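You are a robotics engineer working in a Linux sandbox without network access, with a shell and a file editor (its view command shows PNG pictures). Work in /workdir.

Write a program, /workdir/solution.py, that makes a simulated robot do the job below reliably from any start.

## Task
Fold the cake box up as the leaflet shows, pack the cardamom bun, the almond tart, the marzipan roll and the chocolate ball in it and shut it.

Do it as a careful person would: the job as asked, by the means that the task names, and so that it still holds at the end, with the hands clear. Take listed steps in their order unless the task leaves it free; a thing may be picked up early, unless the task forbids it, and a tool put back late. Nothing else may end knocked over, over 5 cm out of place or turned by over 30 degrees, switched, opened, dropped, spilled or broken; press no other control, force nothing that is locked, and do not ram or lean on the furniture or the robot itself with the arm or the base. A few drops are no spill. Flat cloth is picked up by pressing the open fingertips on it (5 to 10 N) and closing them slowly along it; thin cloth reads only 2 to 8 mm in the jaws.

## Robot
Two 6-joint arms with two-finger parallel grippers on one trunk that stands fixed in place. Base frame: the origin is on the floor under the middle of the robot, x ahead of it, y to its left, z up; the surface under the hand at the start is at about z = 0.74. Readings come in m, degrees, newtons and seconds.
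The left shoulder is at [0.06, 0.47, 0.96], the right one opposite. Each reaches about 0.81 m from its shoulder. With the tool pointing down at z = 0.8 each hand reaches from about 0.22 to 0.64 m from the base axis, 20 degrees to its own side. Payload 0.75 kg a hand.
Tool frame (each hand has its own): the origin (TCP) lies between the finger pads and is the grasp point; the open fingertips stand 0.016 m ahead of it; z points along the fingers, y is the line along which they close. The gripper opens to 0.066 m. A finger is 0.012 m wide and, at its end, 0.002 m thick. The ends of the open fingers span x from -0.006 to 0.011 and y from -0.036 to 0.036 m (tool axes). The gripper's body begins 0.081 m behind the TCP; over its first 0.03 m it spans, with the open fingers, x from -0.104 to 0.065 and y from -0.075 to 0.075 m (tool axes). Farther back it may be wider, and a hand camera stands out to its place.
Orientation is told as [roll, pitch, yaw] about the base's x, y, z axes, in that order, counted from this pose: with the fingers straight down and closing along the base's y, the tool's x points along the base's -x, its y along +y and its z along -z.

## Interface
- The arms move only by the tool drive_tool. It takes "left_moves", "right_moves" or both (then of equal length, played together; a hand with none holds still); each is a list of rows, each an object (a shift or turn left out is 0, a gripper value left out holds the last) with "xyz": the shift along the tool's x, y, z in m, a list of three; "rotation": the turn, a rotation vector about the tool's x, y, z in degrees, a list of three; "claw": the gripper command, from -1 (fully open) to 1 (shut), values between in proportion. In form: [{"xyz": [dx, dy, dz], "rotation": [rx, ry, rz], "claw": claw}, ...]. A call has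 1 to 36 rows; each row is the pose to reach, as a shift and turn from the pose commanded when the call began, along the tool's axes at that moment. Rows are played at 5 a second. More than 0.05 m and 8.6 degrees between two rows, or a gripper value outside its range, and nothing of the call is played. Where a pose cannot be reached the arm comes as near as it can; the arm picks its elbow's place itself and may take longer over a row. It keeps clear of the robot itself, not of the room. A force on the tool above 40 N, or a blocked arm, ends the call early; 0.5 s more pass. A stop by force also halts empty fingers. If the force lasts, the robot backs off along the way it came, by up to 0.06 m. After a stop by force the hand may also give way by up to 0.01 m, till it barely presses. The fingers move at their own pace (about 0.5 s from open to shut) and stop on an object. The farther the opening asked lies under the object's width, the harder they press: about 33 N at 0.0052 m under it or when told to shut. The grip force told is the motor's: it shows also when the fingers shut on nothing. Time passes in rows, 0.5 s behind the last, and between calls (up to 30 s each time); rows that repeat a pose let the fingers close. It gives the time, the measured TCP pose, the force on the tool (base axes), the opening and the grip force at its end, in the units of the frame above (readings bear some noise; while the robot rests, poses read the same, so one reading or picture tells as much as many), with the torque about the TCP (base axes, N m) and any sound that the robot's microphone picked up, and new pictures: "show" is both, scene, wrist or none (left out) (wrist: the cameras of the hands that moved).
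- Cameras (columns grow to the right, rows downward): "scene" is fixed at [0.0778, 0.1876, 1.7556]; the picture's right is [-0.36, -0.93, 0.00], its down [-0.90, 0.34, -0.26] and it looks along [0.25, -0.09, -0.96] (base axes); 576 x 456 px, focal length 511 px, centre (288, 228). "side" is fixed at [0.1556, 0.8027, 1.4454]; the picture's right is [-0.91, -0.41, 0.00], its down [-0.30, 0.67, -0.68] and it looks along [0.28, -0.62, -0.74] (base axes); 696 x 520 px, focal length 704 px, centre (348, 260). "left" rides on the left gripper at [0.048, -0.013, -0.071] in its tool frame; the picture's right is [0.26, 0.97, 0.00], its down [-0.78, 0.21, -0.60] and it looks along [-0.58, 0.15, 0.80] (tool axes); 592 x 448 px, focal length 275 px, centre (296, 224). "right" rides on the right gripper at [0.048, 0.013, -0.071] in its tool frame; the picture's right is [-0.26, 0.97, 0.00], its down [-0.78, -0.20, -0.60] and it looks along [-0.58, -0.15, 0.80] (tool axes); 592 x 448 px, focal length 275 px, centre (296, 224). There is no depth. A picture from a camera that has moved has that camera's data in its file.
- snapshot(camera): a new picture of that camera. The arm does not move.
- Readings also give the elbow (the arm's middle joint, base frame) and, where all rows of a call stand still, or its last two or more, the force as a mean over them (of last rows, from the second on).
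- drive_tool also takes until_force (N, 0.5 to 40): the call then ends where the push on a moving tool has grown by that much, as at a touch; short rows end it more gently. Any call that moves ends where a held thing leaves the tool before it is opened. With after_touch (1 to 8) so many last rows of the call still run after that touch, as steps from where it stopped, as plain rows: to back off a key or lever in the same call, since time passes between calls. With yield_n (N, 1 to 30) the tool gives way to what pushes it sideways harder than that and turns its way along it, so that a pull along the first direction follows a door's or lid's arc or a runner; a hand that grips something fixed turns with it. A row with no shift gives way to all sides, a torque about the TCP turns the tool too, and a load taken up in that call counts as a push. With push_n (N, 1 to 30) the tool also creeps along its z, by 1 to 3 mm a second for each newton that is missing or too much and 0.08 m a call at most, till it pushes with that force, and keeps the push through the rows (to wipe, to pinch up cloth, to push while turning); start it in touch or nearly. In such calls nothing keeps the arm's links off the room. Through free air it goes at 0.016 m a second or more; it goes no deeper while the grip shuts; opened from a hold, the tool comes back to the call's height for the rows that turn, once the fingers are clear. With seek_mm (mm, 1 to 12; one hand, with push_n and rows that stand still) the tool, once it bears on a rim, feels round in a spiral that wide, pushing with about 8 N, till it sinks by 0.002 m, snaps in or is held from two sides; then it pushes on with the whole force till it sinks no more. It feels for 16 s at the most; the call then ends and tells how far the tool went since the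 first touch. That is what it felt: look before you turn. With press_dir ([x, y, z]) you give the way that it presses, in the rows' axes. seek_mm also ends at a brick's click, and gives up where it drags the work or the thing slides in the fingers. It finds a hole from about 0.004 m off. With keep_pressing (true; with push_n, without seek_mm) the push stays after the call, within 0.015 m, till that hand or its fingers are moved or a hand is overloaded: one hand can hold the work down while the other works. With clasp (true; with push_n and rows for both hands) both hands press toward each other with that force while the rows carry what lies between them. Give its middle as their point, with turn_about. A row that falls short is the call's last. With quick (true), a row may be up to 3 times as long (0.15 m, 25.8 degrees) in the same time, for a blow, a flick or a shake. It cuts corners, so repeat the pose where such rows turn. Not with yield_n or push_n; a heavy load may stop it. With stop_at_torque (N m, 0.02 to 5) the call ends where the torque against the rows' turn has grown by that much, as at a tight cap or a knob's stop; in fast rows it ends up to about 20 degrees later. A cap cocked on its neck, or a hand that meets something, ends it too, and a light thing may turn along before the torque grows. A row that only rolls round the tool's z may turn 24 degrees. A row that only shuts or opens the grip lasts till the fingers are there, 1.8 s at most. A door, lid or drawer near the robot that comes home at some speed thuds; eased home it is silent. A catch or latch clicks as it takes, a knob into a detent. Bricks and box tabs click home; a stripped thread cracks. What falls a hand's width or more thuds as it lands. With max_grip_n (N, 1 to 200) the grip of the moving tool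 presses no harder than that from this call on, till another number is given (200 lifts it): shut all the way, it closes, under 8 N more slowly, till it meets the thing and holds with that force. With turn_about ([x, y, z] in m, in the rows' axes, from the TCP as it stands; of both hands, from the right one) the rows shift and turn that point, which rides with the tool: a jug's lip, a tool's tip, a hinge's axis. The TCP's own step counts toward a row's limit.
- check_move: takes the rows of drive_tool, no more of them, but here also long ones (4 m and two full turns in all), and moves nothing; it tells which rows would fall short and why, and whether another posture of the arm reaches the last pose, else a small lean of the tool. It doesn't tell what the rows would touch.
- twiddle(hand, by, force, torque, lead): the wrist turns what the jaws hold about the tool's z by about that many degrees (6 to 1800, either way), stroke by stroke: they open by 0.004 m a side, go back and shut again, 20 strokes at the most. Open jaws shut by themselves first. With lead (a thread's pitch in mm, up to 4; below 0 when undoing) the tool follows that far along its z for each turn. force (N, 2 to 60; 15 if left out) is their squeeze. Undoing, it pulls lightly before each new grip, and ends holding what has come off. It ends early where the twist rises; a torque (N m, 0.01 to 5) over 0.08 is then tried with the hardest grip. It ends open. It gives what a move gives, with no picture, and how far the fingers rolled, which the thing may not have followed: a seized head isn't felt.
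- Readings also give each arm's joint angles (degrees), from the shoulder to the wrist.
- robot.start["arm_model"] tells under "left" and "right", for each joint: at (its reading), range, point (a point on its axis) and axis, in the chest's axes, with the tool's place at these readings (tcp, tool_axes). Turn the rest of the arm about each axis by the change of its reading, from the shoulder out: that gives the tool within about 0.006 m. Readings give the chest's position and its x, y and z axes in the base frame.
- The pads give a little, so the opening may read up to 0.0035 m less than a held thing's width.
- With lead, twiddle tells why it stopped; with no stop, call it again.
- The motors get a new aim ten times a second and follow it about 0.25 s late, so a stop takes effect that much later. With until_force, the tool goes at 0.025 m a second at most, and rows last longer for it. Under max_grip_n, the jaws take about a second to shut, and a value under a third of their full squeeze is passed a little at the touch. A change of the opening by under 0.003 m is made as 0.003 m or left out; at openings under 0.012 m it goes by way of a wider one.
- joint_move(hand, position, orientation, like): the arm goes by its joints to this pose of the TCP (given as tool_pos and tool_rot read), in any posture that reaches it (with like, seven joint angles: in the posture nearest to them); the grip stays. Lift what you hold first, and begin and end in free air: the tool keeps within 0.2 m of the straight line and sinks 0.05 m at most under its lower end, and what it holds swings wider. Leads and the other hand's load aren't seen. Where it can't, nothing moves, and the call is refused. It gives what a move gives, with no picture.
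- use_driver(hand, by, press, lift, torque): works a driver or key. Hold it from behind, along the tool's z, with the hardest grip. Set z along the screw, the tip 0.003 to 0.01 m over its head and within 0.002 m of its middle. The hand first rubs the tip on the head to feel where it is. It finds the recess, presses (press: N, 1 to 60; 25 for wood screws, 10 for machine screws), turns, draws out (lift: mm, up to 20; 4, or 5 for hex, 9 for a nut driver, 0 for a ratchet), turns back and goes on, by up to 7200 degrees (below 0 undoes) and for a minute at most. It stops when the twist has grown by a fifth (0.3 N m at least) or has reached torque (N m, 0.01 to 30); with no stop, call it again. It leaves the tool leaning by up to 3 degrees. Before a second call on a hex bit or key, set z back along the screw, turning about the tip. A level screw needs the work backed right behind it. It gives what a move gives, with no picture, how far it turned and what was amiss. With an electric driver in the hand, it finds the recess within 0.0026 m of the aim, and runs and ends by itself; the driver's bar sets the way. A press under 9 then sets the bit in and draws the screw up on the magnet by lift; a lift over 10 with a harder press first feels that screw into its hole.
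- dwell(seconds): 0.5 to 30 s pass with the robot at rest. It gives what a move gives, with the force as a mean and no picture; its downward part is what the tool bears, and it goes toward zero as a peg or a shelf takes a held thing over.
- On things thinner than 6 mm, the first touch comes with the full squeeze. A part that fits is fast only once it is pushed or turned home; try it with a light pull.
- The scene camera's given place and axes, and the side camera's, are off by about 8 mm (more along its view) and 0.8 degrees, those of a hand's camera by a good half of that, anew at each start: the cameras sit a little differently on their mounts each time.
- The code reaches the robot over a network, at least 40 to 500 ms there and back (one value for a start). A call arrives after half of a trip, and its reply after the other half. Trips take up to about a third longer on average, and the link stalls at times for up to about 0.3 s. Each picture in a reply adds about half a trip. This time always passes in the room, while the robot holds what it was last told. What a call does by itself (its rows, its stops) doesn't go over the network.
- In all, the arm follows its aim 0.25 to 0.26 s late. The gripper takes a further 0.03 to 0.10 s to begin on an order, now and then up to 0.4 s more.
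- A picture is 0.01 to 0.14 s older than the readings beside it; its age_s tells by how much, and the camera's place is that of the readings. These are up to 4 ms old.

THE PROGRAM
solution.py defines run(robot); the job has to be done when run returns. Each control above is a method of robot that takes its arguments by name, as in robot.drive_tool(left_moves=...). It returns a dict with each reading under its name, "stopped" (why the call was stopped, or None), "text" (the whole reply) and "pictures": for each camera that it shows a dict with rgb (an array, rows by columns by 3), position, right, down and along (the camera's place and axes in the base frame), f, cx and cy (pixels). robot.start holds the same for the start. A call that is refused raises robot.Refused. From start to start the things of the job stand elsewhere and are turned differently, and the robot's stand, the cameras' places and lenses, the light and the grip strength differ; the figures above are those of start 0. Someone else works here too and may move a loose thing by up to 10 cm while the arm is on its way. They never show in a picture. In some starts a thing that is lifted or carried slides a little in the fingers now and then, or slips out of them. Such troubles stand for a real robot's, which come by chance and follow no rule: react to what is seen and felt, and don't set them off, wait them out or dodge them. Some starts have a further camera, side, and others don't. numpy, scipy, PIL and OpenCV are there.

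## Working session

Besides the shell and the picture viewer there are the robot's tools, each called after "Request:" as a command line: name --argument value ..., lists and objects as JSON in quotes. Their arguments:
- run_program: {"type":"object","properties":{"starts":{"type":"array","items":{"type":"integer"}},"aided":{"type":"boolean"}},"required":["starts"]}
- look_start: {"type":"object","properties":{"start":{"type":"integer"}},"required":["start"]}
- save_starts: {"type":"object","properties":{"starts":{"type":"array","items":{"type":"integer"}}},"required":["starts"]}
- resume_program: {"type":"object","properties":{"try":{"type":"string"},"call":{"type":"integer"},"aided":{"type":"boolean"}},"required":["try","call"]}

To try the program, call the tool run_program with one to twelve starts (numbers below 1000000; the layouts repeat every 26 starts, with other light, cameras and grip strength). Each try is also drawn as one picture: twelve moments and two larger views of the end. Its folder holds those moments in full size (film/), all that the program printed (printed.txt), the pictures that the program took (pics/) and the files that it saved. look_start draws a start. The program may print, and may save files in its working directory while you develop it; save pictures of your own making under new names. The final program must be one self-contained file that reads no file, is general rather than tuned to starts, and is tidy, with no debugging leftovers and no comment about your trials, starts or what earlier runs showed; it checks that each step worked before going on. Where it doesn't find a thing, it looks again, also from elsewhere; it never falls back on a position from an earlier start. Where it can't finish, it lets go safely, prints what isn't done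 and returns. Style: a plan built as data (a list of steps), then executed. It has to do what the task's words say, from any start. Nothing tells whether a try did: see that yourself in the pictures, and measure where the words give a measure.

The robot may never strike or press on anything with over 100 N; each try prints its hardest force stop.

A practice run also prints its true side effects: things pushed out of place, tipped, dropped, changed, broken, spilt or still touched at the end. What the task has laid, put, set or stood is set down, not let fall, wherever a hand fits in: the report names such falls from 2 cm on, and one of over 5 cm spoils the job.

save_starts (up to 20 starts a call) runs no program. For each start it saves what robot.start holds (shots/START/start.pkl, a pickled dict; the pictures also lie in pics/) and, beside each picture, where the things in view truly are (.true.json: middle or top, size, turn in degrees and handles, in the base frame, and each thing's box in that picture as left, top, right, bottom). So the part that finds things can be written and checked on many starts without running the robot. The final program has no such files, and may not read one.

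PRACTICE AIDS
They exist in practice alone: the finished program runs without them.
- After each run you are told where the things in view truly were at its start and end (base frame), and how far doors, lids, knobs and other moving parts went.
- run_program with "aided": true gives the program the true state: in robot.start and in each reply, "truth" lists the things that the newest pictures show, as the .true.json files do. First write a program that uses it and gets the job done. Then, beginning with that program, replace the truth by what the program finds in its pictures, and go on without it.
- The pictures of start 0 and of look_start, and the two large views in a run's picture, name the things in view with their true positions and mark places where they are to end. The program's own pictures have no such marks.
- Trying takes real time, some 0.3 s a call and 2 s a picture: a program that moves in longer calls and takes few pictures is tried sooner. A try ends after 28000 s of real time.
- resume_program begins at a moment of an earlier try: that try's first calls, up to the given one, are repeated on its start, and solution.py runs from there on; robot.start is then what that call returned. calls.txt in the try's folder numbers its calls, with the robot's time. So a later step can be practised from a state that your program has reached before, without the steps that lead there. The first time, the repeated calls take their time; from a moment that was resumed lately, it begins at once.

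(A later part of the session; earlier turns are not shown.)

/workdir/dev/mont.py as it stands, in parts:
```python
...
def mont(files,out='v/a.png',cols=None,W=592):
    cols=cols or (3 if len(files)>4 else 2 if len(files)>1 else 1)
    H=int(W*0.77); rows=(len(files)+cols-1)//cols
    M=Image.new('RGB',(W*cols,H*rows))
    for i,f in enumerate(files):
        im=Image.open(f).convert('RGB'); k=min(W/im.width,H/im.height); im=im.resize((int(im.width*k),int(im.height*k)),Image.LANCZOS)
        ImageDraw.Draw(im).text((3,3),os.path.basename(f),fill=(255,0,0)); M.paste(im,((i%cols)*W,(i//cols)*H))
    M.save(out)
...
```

```bash
cd /workdir; grep -nE 'STEP|CAKE.*(bun|tart) right|(pack|set_down)' runs/076_start48/log.txt | sed -n '/cardamom/,$p' | grep -v travel | sed -E 's/pack<run //' | cut -c1-130 | head -36; grep -n -A22 "take = grasp(cake, (seen" runs/076_start48/solution.py | head -12; grep -h -A12 '"cardamom bun"' shots/22/pics/*scene.true.json | tr -d ' \n' | cut -c1-400
```

```text
295:=== STEP 16 pack the cardamom bun 2232 t1984
300:--- FAILED 2238 Moved the box has been moved glance<carry<place<pack<run
324:CAKE 2263 bun right 170 match 0.76 368 -142 0 err -1.0 -0.5 -163.0 local 58 -248 17 tilt 0
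326:CAKE 2268 bun right 24 match 0.82 369 -142 0 err 0.0 -0.5 -163.0 local 58 -248 17 tilt 0
327:  2270 r 2034.9 [57.9 -247.6 33.5] e -1.2 0.2 -0.5 / -0.1 0.2 0.1 ff 0 0 0 F 1 4 5 b 0 w 65.9 0.0
328:  2272 r 2036.7 [58.8 -249.1 11.9] e -0.4 -1.3 -0.1 / -0.2 0.1 -0.1 ff 0 0 0 F -1 -1 6 b -2 w 65.9 0.0
329:  2274 r 2040.7 [59.0 -248.8 9.7] e -0.1 -1.0 -2.3 / -0.0 0.0 -0.2 ff 0 0 0 F -1 -3 4 b -4 w 44.8 3.8
330:  2276 r 2042.4 [60.2 -246.2 83.6] e 1.1 1.6 1.6 / -0.0 0.0 0.0 ff 0 0 0 F -2 -1 -8 b -2 w 44.8 3.5
331:  2278 r 2046.9 [23.7 32.4 78.7] e 1.0 -0.9 -5.8 / -0.7 -0.3 0.0 ff 0 0 0 F -7 -21 1 b -5 w 44.8 3.9
335:  2282 set_down<pack r 2049.2 [23.7 31.5 22.7] e 1.0 -1.8 -3.8 / -0.7 -0.2 -0.3 ff 0 0 0 F 3 5 4 b 1 w 44.8 3.9
336:  2284 set_down<pack r 2050.7 [24.3 34.0 9.8] e 1.6 0.7 -1.7 / 0.0 -0.4 -0.3 ff 0 0 0 F 0 -2 5 b 2 w 44.8 3.5
337:  2286 set_down<pack r 2052.4 [24.4 34.1 8.2] e 1.7 0.9 -3.3 / -0.0 -0.3 -0.4 ff 0 0 0 F -8 -26 3 b -7 w 53.8 0.0
338:  2288 set_down<pack r 2055.0 [17.7 25.4 109.0] e -0.8 -0.2 -5.5 / -0.4 0.2 0.3 ff 0 0 0 F -0 -3 -7 b -6 w 53.8 0.1
339:CAKE 2289 bun right 45 match 0.69 359 143 0 err -0.2 0.2 -135.0 local 24 34 16 tilt 0
341:=== STEP 17 pack the almond tart 2289 t2055
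343:CAKE 2294 tart right 170 match 0.78 315 -252 100.0 err -1.0 0.5 -79.0 local 15 -364 17 tilt 0
345:CAKE 2299 tart right 24 match 0.81 317 -252 100.0 err 1.0 0.5 -79.0 local 15 -364 17 tilt 0
346:  2301 r 2078.6 [13.5 -360.8 34.3] e -0.9 0.2 0.3 / 0.1 0.0 -0.2 ff 0 0 0 F 2 1 6 b -2 w 65.6 0.0
347:  2303 r 2080.3 [13.0 -361.3 11.3] e -1.5 -0.4 -0.7 / -0.1 0.2 -0.2 ff 0 0 0 F 3 2 5 b -1 w 65.6 0.0
348:  2305 r 2083.0 [12.3 -361.9 10.3] e -2.1 -1.0 -1.7 / -0.3 0.1 -0.1 ff 0 0 0 F -3 -1 2 b -8 w 37.8 2.1
349:  2307 r 2084.7 [15.4 -361.2 82.4] e 0.9 -0.2 0.4 / -0.1 -0.1 0.0 ff 0 0 0 F -1 -1 -10 b -1 w 37.1 1.9
350:  2309 r 2089.0 [-21.1 -14.2 78.1] e 0.6 -2.1 -6.4 / -1.2 -0.3 -0.1 ff 0 0 0 F -7 -22 -0 b -7 w 37.1 2.4
352:--- FAILED 2311 Moved the box has been moved glance<pack<run<run<<module>
353:  2313 r 2094.1 [13.7 -358.1 88.5] e -0.7 2.8 4.0 / 0.5 -0.3 -0.1 ff 0 0 0 F 10 6 -4 b 3 w 37.1 2.4
354:  2315 set_down<pack r 2096.1 [13.3 -360.9 26.1] e -1.1 0.0 -0.9 / 0.2 -0.4 -0.3 ff 0 0 0 F 2 -0 4 b -3 w 37.1 2.0
355:  2317 set_down<pack r 2097.6 [12.1 -361.9 11.4] e -2.3 -1.0 -0.6 / -0.1 -0.0 -0.2 ff 0 0 0 F -2 -1 6 b -4 w 37.1 2.2
356:  2319 set_down<pack r 2099.3 [12.4 -361.3 11.1] e -2.1 -0.4 -0.9 / 0.2 -0.0 0.0 ff 0 0 0 F -2 -1 3 b -6 w 46.1 0.1
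357:  2321 set_down<pack r 2101.9 [17.9 -367.8 118.2] e 1.7 -0.3 2.4 / 0.3 -0.3 0.1 ff 0 0 0 F -1 1 -9 b -0 w 46.1 0.1
366:CAKE 2332 tart right 170 match 0.89 312 -254 100.0 err -1.0 0.5 -80.0 local 18 -364 17 tilt 0
368:CAKE 2337 tart right 24 match 0.83 313 -254 100.0 err -0.0 0.5 -80.0 local 18 -364 17 tilt 0
369:  2339 r 2144.4 [16.8 -359.9 34.7] e 0.3 0.7 0.7 / -0.0 -0.0 0.1 ff 0 0 0 F 3 2 6 b -2 w 65.9 0.1
370:  2341 r 2146.1 [16.7 -359.4 13.5] e 0.3 1.2 1.5 / 0.0 -0.1 0.1 ff 0 0 0 F 1 -1 13 b 4 w 65.9 0.0
371:  2343 r 2150.9 [16.3 -359.8 10.0] e -0.1 0.7 -2.0 / 0.2 -0.0 0.1 ff 0 0 0 F -0 0 4 b -5 w 35.5 3.6
372:  2345 r 2152.6 [17.0 -358.3 82.6] e 0.6 2.3 0.6 / 0.5 -0.2 0.4 ff 0 0 0 F -2 -1 -9 b -1 w 35.5 3.5
373:  2347 r 2157.1 [-21.7 -13.1 79.3] e 0.1 -1.0 -5.2 / -1.0 -0.3 0.4 ff 0 0 0 F -7 -22 1 b -5 w 35.5 3.5
375:--- FAILED 2349 Moved the box has been moved glance<pack<run<run<<module>
1713:    take = grasp(cake, (seen.place + close_up.place) / 2, lean, spin)
1714-    job.move('right', [raised(take, 0.022)], speed=12, hold=1, free=True)
1715-    job.move('right', [take], speed=7, hold=1, free=True)
1716-    job.move('right', [take._replace(claw=0)], hold=9, grip=3)
1717-
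1718-    def holds():
1719-        return 0.6 * width < arm.width < 1.25 * width and arm.squeeze > 0.8
1720-
1721-    def set_down(aim):
1722-        job.move('right', [raised(aim, 0.015)], speed=12, hold=1, free=True)
1723-        job.move('right', [aim], speed=5, hold=1)
1724-        job.move('right', [aim._replace(claw=min(JAWS, arm.width + 9))], hold=3)
{"time_s":0.0,"things":[{"name":"cakebox","centre":[0.378,0.155,0.741],"size":[0.183,0.153,0.003],"yaw":2.0,"tilt":0,"foot_top_z":[0.74,0.743],"box":[213,139,297,221]},{"name":"cardamombun","centre":[0.369,-0.141,0.757],"size":[0.054,0.054,0.026],"yaw":-163.0,"tilt":0,"foot_top_z":[0.744,0.77],"box":[350,230,374,253]},{"name":"cakeboxinside","top":[0.378,0.156,0.743],"size":[0.156,0.116],"yaw":2.0
```

```bash
cd /workdir; cat > dev/pic.py <<'EOF'
"python3 dev/pic.py run call...: montage of those snapshots"
import sys,glob,os; sys.path.insert(0,'/workdir/dev'); from mont import mont
D=f'/workdir/runs/{sys.argv[1]}'; pics=sorted(glob.glob(D+'/pics/*.png'),key=lambda f:int(os.path.basename(f).split('_')[0]))
snaps=[int(l.split()[0]) for l in open(D+'/calls.txt') if l.split()[-1]=='snapshot']
mont([pics[min(range(len(snaps)),key=lambda i:abs(snaps[i]-int(n)))-len(snaps)] for n in sys.argv[2:]],'/workdir/v/a.png',W=int(os.environ.get('W',500)))
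EOF
python3 dev/pic.py 079_start48 2045 2066 2144 2145 2148 2168
```

```text
(no output)
```

View /workdir/v/a.png

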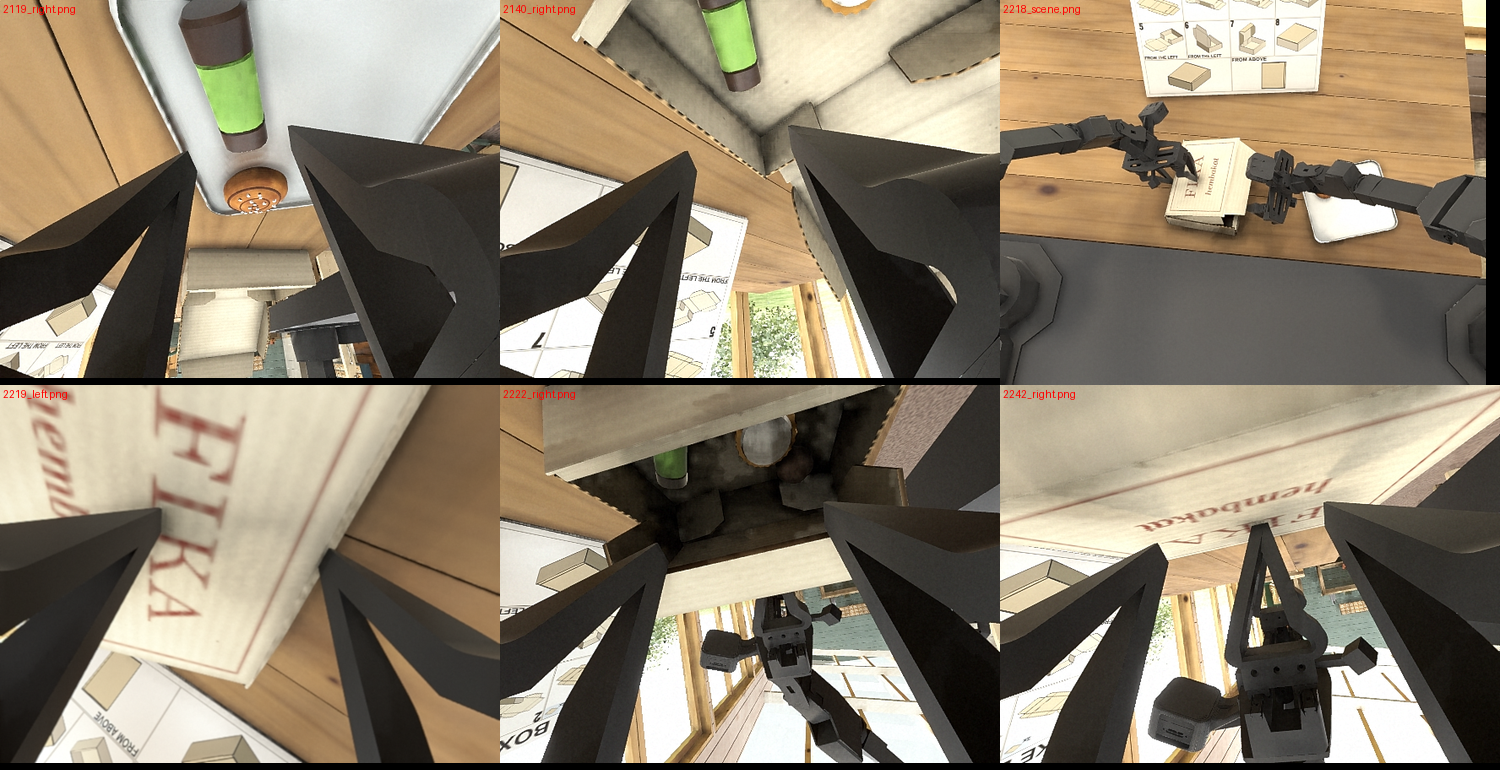

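```bash
cd /workdir && wc -l fin/*.py && cat fin/g_pack.py
```

```text
   153 fin/a_geom.py
   372 fin/b_box.py
   225 fin/c_arm.py
   205 fin/d_find.py
   297 fin/e_job.py
   280 fin/f_fold.py
   351 fin/g_pack.py
   134 fin/hook.py
    10 fin/t_cakes0.py
    14 fin/t_cakes1.py
    14 fin/t_cakes2.py
    15 fin/t_cakes3.py
    16 fin/t_cal.py
    10 fin/t_col.py
    45 fin/t_data.py
    74 fin/t_dry.py
    11 fin/t_find.py
    22 fin/t_fit.py
    12 fin/t_lay.py
  2260 total


# ------------------------------------------------------------------------------------- the lid

def on_lid(wall, lid, along, inside=0):
    """The place on the lid so far along it and off its inner face, as seen from the back wall's hinge."""
    return 53.4 * polar(wall) + along * polar(wall + lid) + inside * polar(wall + lid + 90) + (0, 1.5)


def lid_angles(job):
    return [job.angle(name) for name in ('back wall', 'lid', 'flap')]


def loosen_lid(job, wall, lid):
    job.loose = [{'back wall': wall, 'lid': lid}, {'flap': (30, 96)}]


def look_at_lid(job):
    job.look(lambda: job.aim((-40, 150, 230), 0, 0, 90, JAWS))


def back_ears(job):
    return min(job.angle(f'{side} back ear') for side in SIDES)


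def flatten_ears(job, spot):
    """Fold the back ears flat to the sides once more: the rising back wall jams under an ear that sticks out."""
    place(job, spot)
    job.park('left')
    job.hold_down('right', (0, -70, 58), 90, 35, 180, 12, JAWS)
    for name, sx in (('left back ear', -1), ('right back ear', 1)):
        if job.angle(name) < 85:
            way = [job.aim((sx * (91.4 - 40 * sin(angle)), 73.3 + 40 * cos(angle), 36), -90, 15, 90, 0)
                   for angle in np.linspace(job.angle(name) - 32, 153, 9)]
            job.travel('left', raised(way[0], 0.04))
            job.loose.append({name: (60, 108)})
            job.move('left', way[:1], hold=1, free=True)
            job.move('left', way, speed=12, hold=10)
            job.move('left', [way[-3], way[-5], raised(way[-5], 0.045)], speed=15)
    job.lift('right')
    job.look(lambda: job.aim((0, 120, 130), 0, 0, 0, JAWS))


def hoist_lid(job):
    """Pull the lid up by its flap, taut, so that the back wall's crease gives and the lid's stays straight."""
    hinge, (wall, lid, flap) = Hinge(job, 'back wall'), lid_angles(job)

    def holding(wall, lid, flap, claw=0, pull=0, above=0):
        place = on_lid(wall, lid, 143) + (20 + above) * polar(wall + lid + flap)
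        return hinge.aim(place, wall + lid + flap - 90, claw, pull * polar(wall + lid + 15))

    loosen_lid(job, (0, 40), (-3, 24))
    job.travel('left', holding(wall, lid, flap, 34, above=70))
    job.move('left', [holding(wall, lid, flap, 34)], speed=15, hold=1, free=True)
    job.move('left', [holding(wall, lid, flap)], hold=5)
    if job.arms['left'].width < 0.6:
        raise Moved('the fingers missed the flap')
    job.move('left', [holding(max(a, wall), 8, np.interp(a, (0, 50), (flap, 45)), pull=min(5, a / 3))
                      for a in (6, 12, 20, 30)], speed=15, hold=2)
    job.move('left', [holding(a, 8, f, pull=5) for a, f in ((42, 45), (52, 43), (62, 40))], speed=15, hold=5)
    job.move('left', [holding(45, 7, 45, pull=2), holding(24, 3, flap), holding(24, 3, flap, 36),
                      holding(24, 3, flap, 36), holding(24, 3, flap, 36, above=50)], speed=15, hold=1)
    job.expect({'back wall': 22})
    look_at_lid(job)


def push_lid_up(job):
    """Push the back wall upright from behind the lid's far end, and let it spring back."""
    hinge, (wall, lid, _) = Hinge(job, 'back wall'), lid_angles(job)
    edge = on_lid(wall, lid, 143)

    def behind(wall, lid, force=0):
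        return hinge.aim(on_lid(wall, lid, 127, -4), -50, 0, force * polar(wall + lid + 70))

    loosen_lid(job, (9, 60), (-3, 24))
    job.travel('left', hinge.aim(edge + (45, 30), -50, 0))
    job.move('left', [hinge.aim(edge + (16, -26), -50)], hold=1, free=True)
    job.move('left', [behind(a, lid + 4, 1.5) for a in np.linspace(wall - 3, 65, 5)], speed=20, hold=1)
    job.move('left', [behind(a, 12, 2) for a in (75, 85, 94)], speed=15, hold=15)
    job.move('left', [behind(a, 6) for a in (80, 65, 50, 38)] + [hinge.aim(on_lid(38, 6, 127, -4) + (40, 0), -50)],
             hold=1)
    job.expect({'back wall': 42})
    look_at_lid(job)


def raise_lid(job, spot):
    """Break the back wall's crease while the box is empty and the right hand can hold its floor."""
    place(job, spot)
    job.park('left')
    job.hold_down('right', (-35, 20, 3), 90, 22, 90, 18)
    if job.angle('back wall') < 14:
        hoist_lid(job)
    if job.angle('back wall') >= 14 and job.arms['right'].aim.force.any():
        push_lid_up(job)
    job.lift('right', 0.1)


def shut_lid(job, spot):
    """The left hand stands the back wall up and tips the lid over; the right keeps the box in place and
    pushes the flap in behind the front wall."""
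    place(job, spot)
    hinge, left, right = Hinge(job, 'back wall'), job.arms['left'], job.arms['right']
    job.travel('right', job.aim((0, -112, 90), 90, 45, 180, JAWS))
    job.glance('right')
    stop = job.aim((0, -82, 40), 90, 45, 180)
    job.move('right', [job.aim((0, -92, 40), 90, 45, 180)], hold=1, free=True)
    job.move('right', [stop], speed=5, hold=1)

    def under_lid(wall, lid, along, force=0, gap=0):
        push = force * polar(wall + lid + 90) + (0, -1.5 * (force > 1))
        return hinge.aim(on_lid(wall, lid, along, -3.5 - gap), -68, JAWS, push, -JAWS / 2)

    def on_wall(lean, force, down=2):
        return hinge.aim((2.2, 45.5), -lean, JAWS, (-force, -down), JAWS / 2)

    def front(place, push=0, down=0):
        return hinge.aim(place, 0, None, (push, -down))._replace(axes=stop.axes)

    def both(left_aims, right_aims, **how):
        job.rig.move({'left': left_aims, 'right': right_aims}, hold=2, **how)

    wall, lid, flap = lid_angles(job)
    loosen_lid(job, (30, 96), (-3, 96))
    start = under_lid(wall, lid, 75, gap=10)
    job.travel('left', start._replace(place=start.place + job.vector(0, 0.085, 0.01)))
    job.move('left', [start], speed=20, hold=1, free=True)
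    job.move('left', [under_lid(wall + 3, lid, 75, 1), under_lid(68, lid + 4, 70, 1.5)], speed=10, hold=2)
    both([under_lid(80, lid + 7, 64, 2), under_lid(90, lid + 10, 58, 2.5)], [front((-158.6, 40), 1)], speed=10)
    both([on_wall(64, 4.5, 1.5)], [front((-158.6, 40), 3.5)], speed=6)
    for lean in (46, 33):
        job.move('left', [on_wall(lean, 4.5)], swing=2.5, hold=2)
    both([on_wall(31, 1)], [front((-158.6, 40))])

    job.expect({'back wall': 90, 'lid': 67})
    pictures = [job.rig.picture('scene'), job.rig.picture('left')]
    job.box = fit_box(pictures, job.box, [{'back wall': (84, 96), 'lid': (48, 81)}]).state
    wall, lid, _ = lid_angles(job)
    edge, hanging, push = on_lid(wall, lid, 143), wall + lid + flap, 2

    def on_flap(angle, push=0, gap=0):
        return front(edge + 29 * polar(angle) + (5 + gap) * polar(angle - 90), push)

    job.move('right', [front((-190, 45)), on_flap(hanging, gap=18)], speed=15, hold=1, free=True)
    job.move('right', [on_flap(hanging), on_flap((hanging + 250) / 2, 1), on_flap(250, 2)], speed=8, hold=2)
    inside = (-142.6, edge[1] + 29 * sin(262) + 5 * sin(172))
    for _ in range(4):
        short = inside[0] - job.local(right.tips()[0])[1] + job.local(left.finger(hinge.outer))[1] - 3
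        if short > 1.5:
            push += min(2, 0.15 * short)
            both([on_wall(31, push)], [front(inside, push)], speed=6)
    both([on_wall(20, push)], [front((inside[0], 61), push, 2)], speed=6, swing=3)
    both([on_wall(20, 1, 3)], [front((-165, 66)), front((-169, 110))], speed=12)
    job.move('left', [on_wall(9, 1, 4)], swing=3, hold=2)
    job.move('right', [front((-120, 110)), front((-120, 80))], speed=15, hold=1, free=True)
    job.move('right', [front((-120, 55), down=8)], speed=6, hold=5)
    away = raised(left.aim, 0)
    job.move('left', [away._replace(place=away.place + job.vector(0, y, z)) for y, z in ((0.008, 0.004), (0.08, 0.12))],
             speed=20, hold=1)
    job.rig.dwell(15)
    job.move('right', [front((-120, 58)), front((-130, 100)), front((-200, 170))], speed=8, hold=1)
    job.rig.dwell(5)
    job.expect({'back wall': 90, 'lid': 90, 'flap': 90})
    look_at_lid(job)


# ------------------------------------------------------------------------------------ the cakes

FOOT = TABLE + 0.004


def overlook(job, place, height):
    """A picture from the right hand's camera, held straight over a place."""
    for lean, spin in product((20, 28, 36), (150, 180, 120)):
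        axes = leaning(spin - 90, lean, spin + 180)
        aim = Aim(place + height * UP + axes @ (TIP - mount('right', np.zeros(6))[0]), axes, JAWS)
        if job.arms['right'].reaches(aim):
            job.travel('right', aim)
            return job.rig.picture('right')
    raise Unreachable('the right hand cannot look there')


def locate_cake(job, cake):
    """Look for a cake over the tray, then wherever the scene camera suggests, then all round."""
    if job.tray is None:
        job.park('right')
        scene = job.rig.picture('scene')
        seen = [find_cake(scene, each, np.array([0.42, -0.22, FOOT]), 220) for each in CAKES.values()]
        job.tray = np.median([sighting.place for sighting in seen], 0)
    places = [job.tray, job.at(0, -110, 4), job.at(0, -20, 4), job.tray + [0.09, 0, 0], job.tray - [0.09, 0, 0],
              job.tray - [0, 0.12, 0]]
    for place in places:
        with suppress(Unreachable):
            seen = find_cake(overlook(job, place, 0.27), cake, place, 170)
            if seen.match > 0.38:
                return seen
    raise Failed('it is nowhere to be seen')


def in_box(job, place):
    x, y, _ = job.local(place)
    return abs(x) < 78 and abs(y) < 60


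def grasp(cake, foot, lean, spin):
    """The Aim at which the pads lie on both sides of a cake's widest part."""
    ahead = (cake.girth - 8) * np.tan(np.radians(lean))
    return Aim(foot + np.r_[ahead * polar(spin - 90), 8] / 1000, leaning(spin - 90, lean, spin))


def pack(job, name, spot):
    """Take a cake gently from the tray and set it down in its slot."""
    cake, arm = CAKES[name], job.arms['right']
    place(job, spot)
    job.park('left')
    seen = locate_cake(job, cake)
    if in_box(job, seen.place):
        job.packed[name] = seen.place
        return

    def put(lean):
        return grasp(cake, job.at(*cake.slot[:2], 3.5), lean, cake.slot[2] + job.box[2])

    lean = next((lean for lean in range(20, 36, 3) if arm.reaches(put(lean), raised(put(lean), 0.075))), 36)
    length, width = 2 * half_sizes(cake)
    goal, gape = arm.joints(put(lean)), max(40, width + 10)
    spins = seen.yaw + np.array([90, 270]) if length > width else np.arange(0, 360, 15)
    spins = [spin for spin in spins if arm.reaches(grasp(cake, seen.place, lean, spin))]
    if not spins:
        raise Failed('it lies out of reach')
    spin = min(spins, key=lambda s: np.abs(arm.joints(grasp(cake, seen.place, lean, s), goal) - goal)[3:].sum())
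    take = grasp(cake, seen.place, lean, spin)._replace(claw=gape)
    job.travel('right', raised(take, 0.045))
    close_up = find_cake(job.rig.picture('right'), cake, seen.place, 24)
    if close_up.match < 0.3 or np.linalg.norm(close_up.place - seen.place) > 0.009:
        raise Failed('it has been moved')
    take = grasp(cake, (seen.place + close_up.place) / 2, lean, spin)
    job.move('right', [raised(take, 0.022)], speed=12, hold=1, free=True)
    job.move('right', [take], speed=7, hold=1, free=True)
    job.move('right', [take._replace(claw=width - 12)], hold=9, grip=3)

    def holds():
        return arm.width < width + 4 and arm.squeeze > 0.8

    def set_down(aim):
        job.move('right', [raised(aim, 0.015)], speed=12, hold=1, free=True)
        job.move('right', [aim], speed=5, hold=1)
        job.move('right', [aim._replace(claw=gape)], hold=3)
        back = aim._replace(place=aim.place - 0.02 * aim.axes[:, 2])
        job.move('right', [back, raised(back, 0.085)], speed=15, hold=1, grip=200)

    try:
        if not holds():
            raise Failed('the fingers did not get it')
        job.move('right', [raised(take, 0.07)], speed=15)
        job.move('right', job.rig.arc('right', arm.aim, raised(put(lean), 0.073)), speed=22, hold=1, free=True)
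        if not holds():
            raise Failed('it slipped from the fingers')
        job.glance('right')
    except Failed:
        if holds():
            job.move('right', job.rig.arc('right', arm.aim, raised(take, arm.aim.place[2] - take.place[2])), speed=22)
            set_down(take)
        raise
    set_down(put(lean))
    seen = find_cake(job.rig.picture('right'), cake, job.at(*cake.slot[:2], 3), 45)
    if seen.match > 0.25 and in_box(job, seen.place):
        job.packed[name] = seen.place


# ------------------------------------------------------------------------------------- the plan

SIDE_RIGHT = Spot((370, 180, 2), (285, 140, -12), (390, 240, 16), [(150, 0)])
LID_EDGES = Spot((360, 150, 7), (305, 125, 2), (385, 210, 20))
SIDE_LEFT = Spot((418, 210, 0), (402, 186, -10), (440, 250, 5))
EARS_LEFT = Spot((390, 220, 0), (362, 181, -7), (420, 250, 7))
EARS_RIGHT = Spot((360, 220, 0), (311, 181, -7), (385, 245, 7), [(155, -60), (155, 60)])
WEDGING = Spot((360, 215, 0), (335, 121, -7), (385, 237, 7), [(0, -200)])
PACKING = Spot((335, 110, -5), (311, 91, -10), (354, 128, 0))

# act(job, *details) is tried until done(job) holds. If it never does, the job goes on only if enough(job) holds.
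Step = namedtuple('Step', 'what act details done enough tries', defaults=(None, 4))


def stays(name, least):
    return lambda job: job.angle(name) >= least


def crease(name, goal, least, spot, most=None):
    return Step(f'fold the {name} up', bend, (name, goal, spot, most), stays(name, goal), stays(name, least), 3)


def ear(side, end, goal, spot):
    name = f'{side} {end} ear'
    return Step(f'turn the {name} in', turn_in_ear, (side, end, goal, spot), stays(name, goal), stays(name, 55), 2)


def packing(name):
    return Step(f'pack the {name}', pack, (name, PACKING), lambda job: name in job.packed, tries=7)


PLAN = [
    Step('find the blank', calibrate, (), lambda job: job.room is not None),
    crease('right side', 58, 50, SIDE_RIGHT),
    crease('right wing', 82, 74, LID_EDGES),
    crease('flap', 42, 30, LID_EDGES, most=98),
    crease('left side', 58, 50, SIDE_LEFT),
    crease('left wing', 82, 74, SIDE_LEFT),
    crease('inner wall', 7, 6, SIDE_LEFT),
    crease('left side', 86, 78, EARS_LEFT),
    ear('left', 'back', 66, EARS_LEFT),
    ear('left', 'front', 76, EARS_LEFT),
    crease('right side', 86, 78, EARS_RIGHT),
    ear('right', 'back', 66, EARS_RIGHT),
    ear('right', 'front', 76, EARS_RIGHT),
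    Step('lift the front wall', wedge_front, (WEDGING,), stays('front wall', 25)),
    Step('roll the inner wall over and click it home', lock_front, (PACKING,), locked, rolled, 5),
    Step('set the back ears square', flatten_ears, (PACKING,), lambda job: back_ears(job) >= 83,
         lambda job: back_ears(job) >= 70, 2),
    Step('raise the back wall and lid', raise_lid, (PACKING,), stays('back wall', 33), stays('back wall', 20)),
    *map(packing, CAKES),
    Step('shut the lid', shut_lid, (PACKING,), lambda job: min(lid_angles(job)[:2]) > 83, tries=3)]


def carry_out(job, step):
    """Try a step until it is done; tells why it isn't, or None."""
    trouble = 'it did not stay'
    for _ in range(step.tries):
        if step.done(job):
            return None
        try:
            step.act(job, *step.details)
        except Failed as failure:
            trouble = str(failure)
            job.let_go()
            with suppress(Failed):
                job.survey()
    return None if step.done(job) or step.enough and step.enough(job) else trouble


def run(robot):
    job = Job(robot)
    for i, step in enumerate(PLAN):
        trouble = carry_out(job, step)
        if trouble:
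            print(f'Could not {step.what}: {trouble}.')
            print('Not done:', '; '.join(left.what for left in PLAN[i:]))
            break
    else:
        print('The box is folded, packed and shut.')
    with suppress(Failed):
        job.park('left', 'right')
```

```bash
cd /workdir && cat fin/e_job.py
```

```text
# ------------------------------------------------------------------------ looking and getting about

PARKING = {'left': Aim(np.array([0.30, 0.42, 0.98]), DOWNWARD, JAWS),
           'right': Aim(np.array([0.30, -0.35, 0.98]), DOWNWARD, JAWS)}


class Job:
    """The robot, with what it knows of the box and of the room on the table.

    loose lists the groups of creases that were worked since the last look, each as {name: range}.
    """

    def __init__(self, robot):
        self.rig = Rig(robot)
        self.arms, self.box, self.room = self.rig.arms, np.zeros(3 + len(CREASES)), None
        self.loose, self.packed, self.tray = [], {}, None

    def angle(self, name):
        return self.box[SLOT[name]]

    def expect(self, angles):
        for name, angle in angles.items():
            self.box[SLOT[name]] = angle

    def vector(self, x, y, z=0):
        return turn([0, 0, self.box[2]]) @ [x, y, z]

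    def at(self, x, y, z):
        return np.r_[self.box[:2] / 1000, TABLE] + self.vector(x, y, z) / 1000

    def local(self, place):
        return 1000 * (place - self.at(0, 0, 0)) @ turn([0, 0, self.box[2]])

    def aim(self, place, toward, lean, spin, claw=None):
        """An Aim told in the box's frame."""
        return Aim(self.at(*place), leaning(toward + self.box[2], lean, spin + self.box[2]), claw)

    def move(self, hand, aims, **how):
        return self.rig.move({hand: aims}, **how)

    def travel(self, hand, aim):
        """Bring a hand to an aim through free air, over whatever part of the box is in the way."""
        start, outline = self.arms[hand].aim, edge_places(panel_poses(self.box[None]))[0]
        line = np.linspace(start.place[:2], aim.place[:2], 12)
        near = np.linalg.norm(outline[:, None, :2] - line, axis=2).min(1) < 0.07
        height = outline[near, 2].max(initial=TABLE + 0.045) + 0.022
        first, last = (raised(end, max(0, height - end.place[2])) for end in (start, aim))
        way = [first] * int(height > start.place[2]) + self.rig.arc(hand, first, last) + [aim]
        if not self.move(hand, way, speed=40, swing=7.5, hold=1, free=True, grip=200):
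            raise Failed(f'the {hand} hand met something on its way')

    def park(self, *hands):
        for hand in hands:
            if np.linalg.norm(self.arms[hand].aim.place - PARKING[hand].place) > 0.01:
                self.travel(hand, PARKING[hand])

    def lift(self, hand, height=0.08):
        """Take the force off a hand and raise it."""
        aim = self.arms[hand].aim
        self.move(hand, [raised(aim, 0), raised(aim, height)], hold=1)

    def let_go(self):
        """Free both hands from whatever they hold or bear on."""
        for hand, arm in self.arms.items():
            aim = raised(arm.aim, 0)._replace(claw=min(JAWS, arm.width + 14))
            if aim.place[2] < TABLE + 0.075 or arm.squeeze > 2:
                back = aim._replace(place=aim.place - 0.025 * aim.axes[:, 2])
                for way in ([aim, aim, back, raised(back, 0.07)], [aim, aim, raised(aim, 0.08)]):
                    with suppress(Unreachable):
                        self.move(hand, way, speed=15, hold=1, grip=200)
                        break

    def find(self):
        """Find the box anywhere on the table: with the scene camera, or else from a hand held high."""
        self.park('left', 'right')
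        state = find_box(self.rig.picture('scene'), self.box)
        for y in (0.2, 0.05, 0.3):
            if state is None:
                self.travel('left', Aim(np.array([0.32, y, 1.02]), leaning(180, 10, 90), JAWS))
                state = find_box(self.rig.picture('left'), self.box)
        if state is None:
            raise Failed('the box is nowhere to be seen')
        self.box = state

    def fit(self, pictures):
        """Fit the box to pictures, searching wider where it doesn't fit well nearby; True if it fits."""
        best = fit_box(pictures, self.box, self.loose)
        if best.match < 0.75:
            wide = fit_box(pictures, self.box, self.loose, 30, 14)
            best = wide if wide.match > best.match + 0.08 else best
        if best.match > 0.5:
            self.box, self.loose = best.state, []
        return best.match > 0.5

    def look(self, view, earlier=()):
        """Measure the box from a view of the left hand."""
        if not self.arms['right'].aim.force.any():
            self.park('right')
        for _ in range(3):
            with suppress(Unreachable):
                self.travel('left', view())
            if self.fit([self.rig.picture('left'), *earlier, self.rig.picture('scene')]):
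                return
            if self.arms['right'].aim.force.any():
                self.lift('right')
            self.find()
            earlier = ()
        raise Failed('the box does not look as it should')

    def survey(self):
        self.look(lambda: self.aim((0, -20, 130), 0, 0, 0, JAWS))

    def glance(self, hand):
        """Check from just above that the box is still where it was, and true up its place."""
        fit = fit_box([self.rig.picture(hand)], self.box, shift=5, spin=2.5)
        if fit.match > 0.6:
            self.box[:3] = fit.state[:3]
            return
        scene = self.rig.picture('scene')
        if bare_share(scene, self.box) > 0.035 or np.abs(fit_box([scene], self.box).state - self.box)[:3].max() > 6:
            raise Moved('the box has been moved')

    def land(self, hand, target, height=0.07):
        """Set a hand down gently at target(), an Aim on the box."""
        self.travel(hand, raised(target(), height)._replace(claw=JAWS))
        self.glance(hand)
        hover = [raised(target(), height)] * int((JAWS - target().claw) / 20)
        self.move(hand, [*hover, raised(target(), 0.01)], hold=1, free=True)
        self.move(hand, [target()], speed=4)

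    def hold_down(self, hand, place, toward, lean, spin, force, claw=0):
        """Keep the box where it is with the fingertips of one hand."""
        def pose(_=None):
            return self.aim(place, toward, lean, spin, claw)
        self.land(hand, pose, 0.08)
        bearing = Bearing(self.rig, hand, force, pose)
        bearing.build(None)
        return bearing


# Each crease's middle, the heading toward its panel's free edge, and how far that is.
HINGES = {'right side': ((91.4, 0), 0, 53.5), 'left side': ((-91.4, 0), 180, 53.5),
          'right wing': ((86.3, 200), 0, 46.1), 'left wing': ((-86.3, 200), 180, 46.1),
          'flap': ((0, 273), 90, 45.3), 'inner wall': ((0, -136.4), -90, 51.6),
          'front wall': ((0, -76.5), -90, 61), 'back wall': ((0, 76.6), 90, 196)}


class Hinge:
    """A crease seen from its end: places and forces are (out, up), out being toward the free edge."""

    def __init__(self, job, name, shift=(0, 0), spin=None, slant=False):
        middle, self.outward, self.length = HINGES[name]
        self.job, self.name, self.middle, self.slant = job, name, np.add(middle, shift), slant
        self.spin = self.outward % 180 if spin is None else spin
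        self.outer = 1 if cos(self.outward - self.spin) > 0 else -1

    def aim(self, place, lean, claw=None, force=(0, 0), finger=0):
        """The fingers lean outward; finger is how far outward of their middle the placed point lies."""
        out = polar(self.outward)
        aim = self.job.aim((*self.middle + out * place[0], place[1]), self.outward, lean, self.spin, claw)
        axes = aim.axes @ turn([0, self.slant * self.outer * max(-7, lean / 4), 0])
        return Aim(aim.place, axes, claw, self.job.vector(*out * force[0], force[1]), self.outer * finger)

    def view(self):
        return self.aim((-85, 120), 22, JAWS)


# Fingertip places and tool directions (toward, lean, spin) from which each hand looks at the flat blank.
CALIBRATION_VIEWS = {
    'left': [((30, 150, 130), 0, 0, 0), ((40, 60, 110), -90, 30, 30), ((40, -60, 100), -60, 20, 90),
             ((0, 60, 110), 180, 25, 90), ((-40, 120, 130), 180, 15, 170), ((20, 200, 130), 90, 15, 140)],
    'right': [((40, -150, 130), 90, 20, 90), ((40, -60, 100), 70, 40, 130), ((0, -70, 110), 110, 35, 180),
              ((0, -100, 90), 90, 35, 60), ((-20, -170, 110), 90, 5, 170), ((-30, -160, 120), 120, 20, 0)]}


def calibrate(job):
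    """Find the flat blank and use it as a target to learn where hands and cameras truly are."""
    job.rig.scene_pose = None
    job.find()
    state, before, pictures = job.box.copy(), job.rig.picture('scene'), []
    for hand, views in CALIBRATION_VIEWS.items():
        job.box[:3] = np.clip(state[:3], (330, 100, -10), (400, 200 if hand == 'left' else 150, 10))
        for view in views:
            with suppress(Unreachable):
                job.travel(hand, job.aim(*view, JAWS))
                pictures.append(job.rig.picture(hand))
        job.park(hand)
    calibrations, job.box, count = fit_arms(pictures, state)
    scene, pivot = job.rig.picture('scene'), job.at(0, 0, 0)
    first, last = (locate_camera(picture, job.box, pivot, (0.015, 0.014)) for picture in (before, scene))
    corners = np.array([job.at(90, -130, 0), job.at(90, 130, 0)])
    drift = np.abs(scene.project(corners, *first[:2]) - scene.project(corners, *last[:2])).max()
    if count < 4 or min(first[-1], last[-1]) < 0.35 and max(first[-1], last[-1]) > 0.5 or drift > 2.5:
        raise Failed('the pictures of the blank do not agree')
    for hand, calibration in calibrations.items():
        job.arms[hand].calibrate(calibration)
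    job.rig.scene_pose = scene.place, scene.axes = last[:2]
    job.room = free_room([scene, *pictures], job.box)


# ---------------------------------------------------------------------------------- moving the box

# Where the box has to lie for some work: the best pose (x, y, yaw), the bounds within which the
# work can be done, and places on the table (box frame) that the hand needs for it.
Spot = namedtuple('Spot', 'home low high needs', defaults=((),))


def cramped(job, spot, poses):
    """For each pose of the box, how much (mm) it lacks of a safe distance from the leaflet and the tray."""
    outline = job.local(edge_places(panel_poses(job.box[None]))[0, ::3])
    x, y = np.vstack([outline[outline[:, 2] < 60, :2], np.reshape(spot.needs, (-1, 2))]).T
    c, s = cos(poses[:, 2:]), sin(poses[:, 2:])
    places = poses[:, None, :2] + np.dstack([c * x - s * y, s * x + c * y])
    return np.maximum(15 - np.nan_to_num(sample(job.room, cells(places / 1000)), nan=99).min(1), 0)


def clear_pose(job, spot):
    """The pose well within a spot's bounds that keeps the box best clear of other things."""
    steps = np.linspace(np.add(spot.low, (9, 9, 4)), np.subtract(spot.high, (9, 9, 4)), 9).T
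    poses = np.vstack([spot.home, np.stack(np.meshgrid(*steps), -1).reshape(-1, 3)])
    return poses[np.argmin(6 * cramped(job, spot, poses) + np.abs(poses - spot.home) @ [1, 1, 3])]


def drag(job, goal):
    """Slide the flat blank to a pose with a fingertip of each hand on it."""
    start = job.box.copy()

    def pin(place, lean, share):
        job.box[:3] = start[:3] + (goal - start[:3]) * share
        aim = job.aim((*place, 3), 90 - job.box[2], lean, 90, 0)
        job.box[:3] = start[:3]
        return aim

    def choose(hand, places, leans):
        for place, lean in product(places, leans):
            ends = [pin(place, lean, share) for share in (0, 1)]
            if min(end.place[0] for end in ends) > 0.275 and job.arms[hand].reaches(*ends, raised(ends[1], 0.08)):
                return place, lean
        raise Failed(f'the {hand} hand cannot get at the blank')

    pins = {'left': choose('left', [(0, 200), (70, 200), (70, 105), (70, 50), (120, 100), (120, 30)], [0]),
            'right': choose('right', [(0, -160), (70, -160)], [8, 15, 22, 29, 36])}
    holds = {hand: job.hold_down(hand, (*place, 3), 90 - job.box[2], lean, 90, 15)
             for hand, (place, lean) in pins.items()}
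    start = job.box.copy()
    for hand, hold in holds.items():
        hold.pose = partial(pin, *pins[hand])
        hold.pull = 3 * unit(hold.pose(1).place - hold.pose(0).place)
    for shares in np.minimum(ramp(0, 1.5, 24), 1).reshape(6, 4):
        moved = job.rig.move({hand: hold.aims(shares) for hand, hold in holds.items()}, speed=30)
        lags = [(hold.pose(shares[-1]).place - hold.arm.tips()[0]) * [1000, 1000, 0] for hold in holds.values()]
        for hold, lag in zip(holds.values(), lags):
            hold.trim(moved)
            hold.pull = np.clip(hold.pull + 0.2 * lag, -7, 7)
        if shares[-1] == 1 and np.abs(lags).max() < 5:
            break
    job.box[:3] = goal
    job.lift('left')
    job.lift('right')
    job.park('right')


def carry(job, goal, side='right'):
    """Take a standing side between the fingers, which sets it upright, and move the box by it."""
    hinge = Hinge(job, f'{side} side', spin=0)

    def astride():
        return hinge.aim((45 / np.tan(np.radians(job.angle(hinge.name))), 22), 0, 40)

    job.park('right')
    job.travel('left', raised(astride(), 0.06))
    job.glance('left')
    names = [hinge.name] + [f'{side} front ear'] * int(job.angle('front wall') > 20)
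    job.loose = [{name: (job.angle(name) - 6, job.angle(name) + 18)} for name in names]
    job.move('left', [astride()], speed=15, hold=1, free=True)
    job.move('left', [astride()._replace(claw=0)], hold=4, grip=20)
    job.box[:3] = goal
    job.move('left', [hinge.aim((0, 23), 0)], speed=15, swing=4, hold=1)
    opened = hinge.aim((0, 23), 0, 40)
    job.move('left', [opened, opened, raised(opened, 0.06)], speed=15, hold=1, grip=200)
    job.look(hinge.view)


def place(job, spot):
    """Bring the box to a spot, unless it is there."""
    for _ in range(3):
        pose, goal = job.box[:3], clear_pose(job, spot)
        now, best = cramped(job, spot, np.array([pose, goal]))
        if (pose >= spot.low).all() and (pose <= spot.high).all() and now < best + 10:
            return
        if job.angle('right side') > 48:
            carry(job, goal)
        else:
            drag(job, goal)
            job.survey()
```

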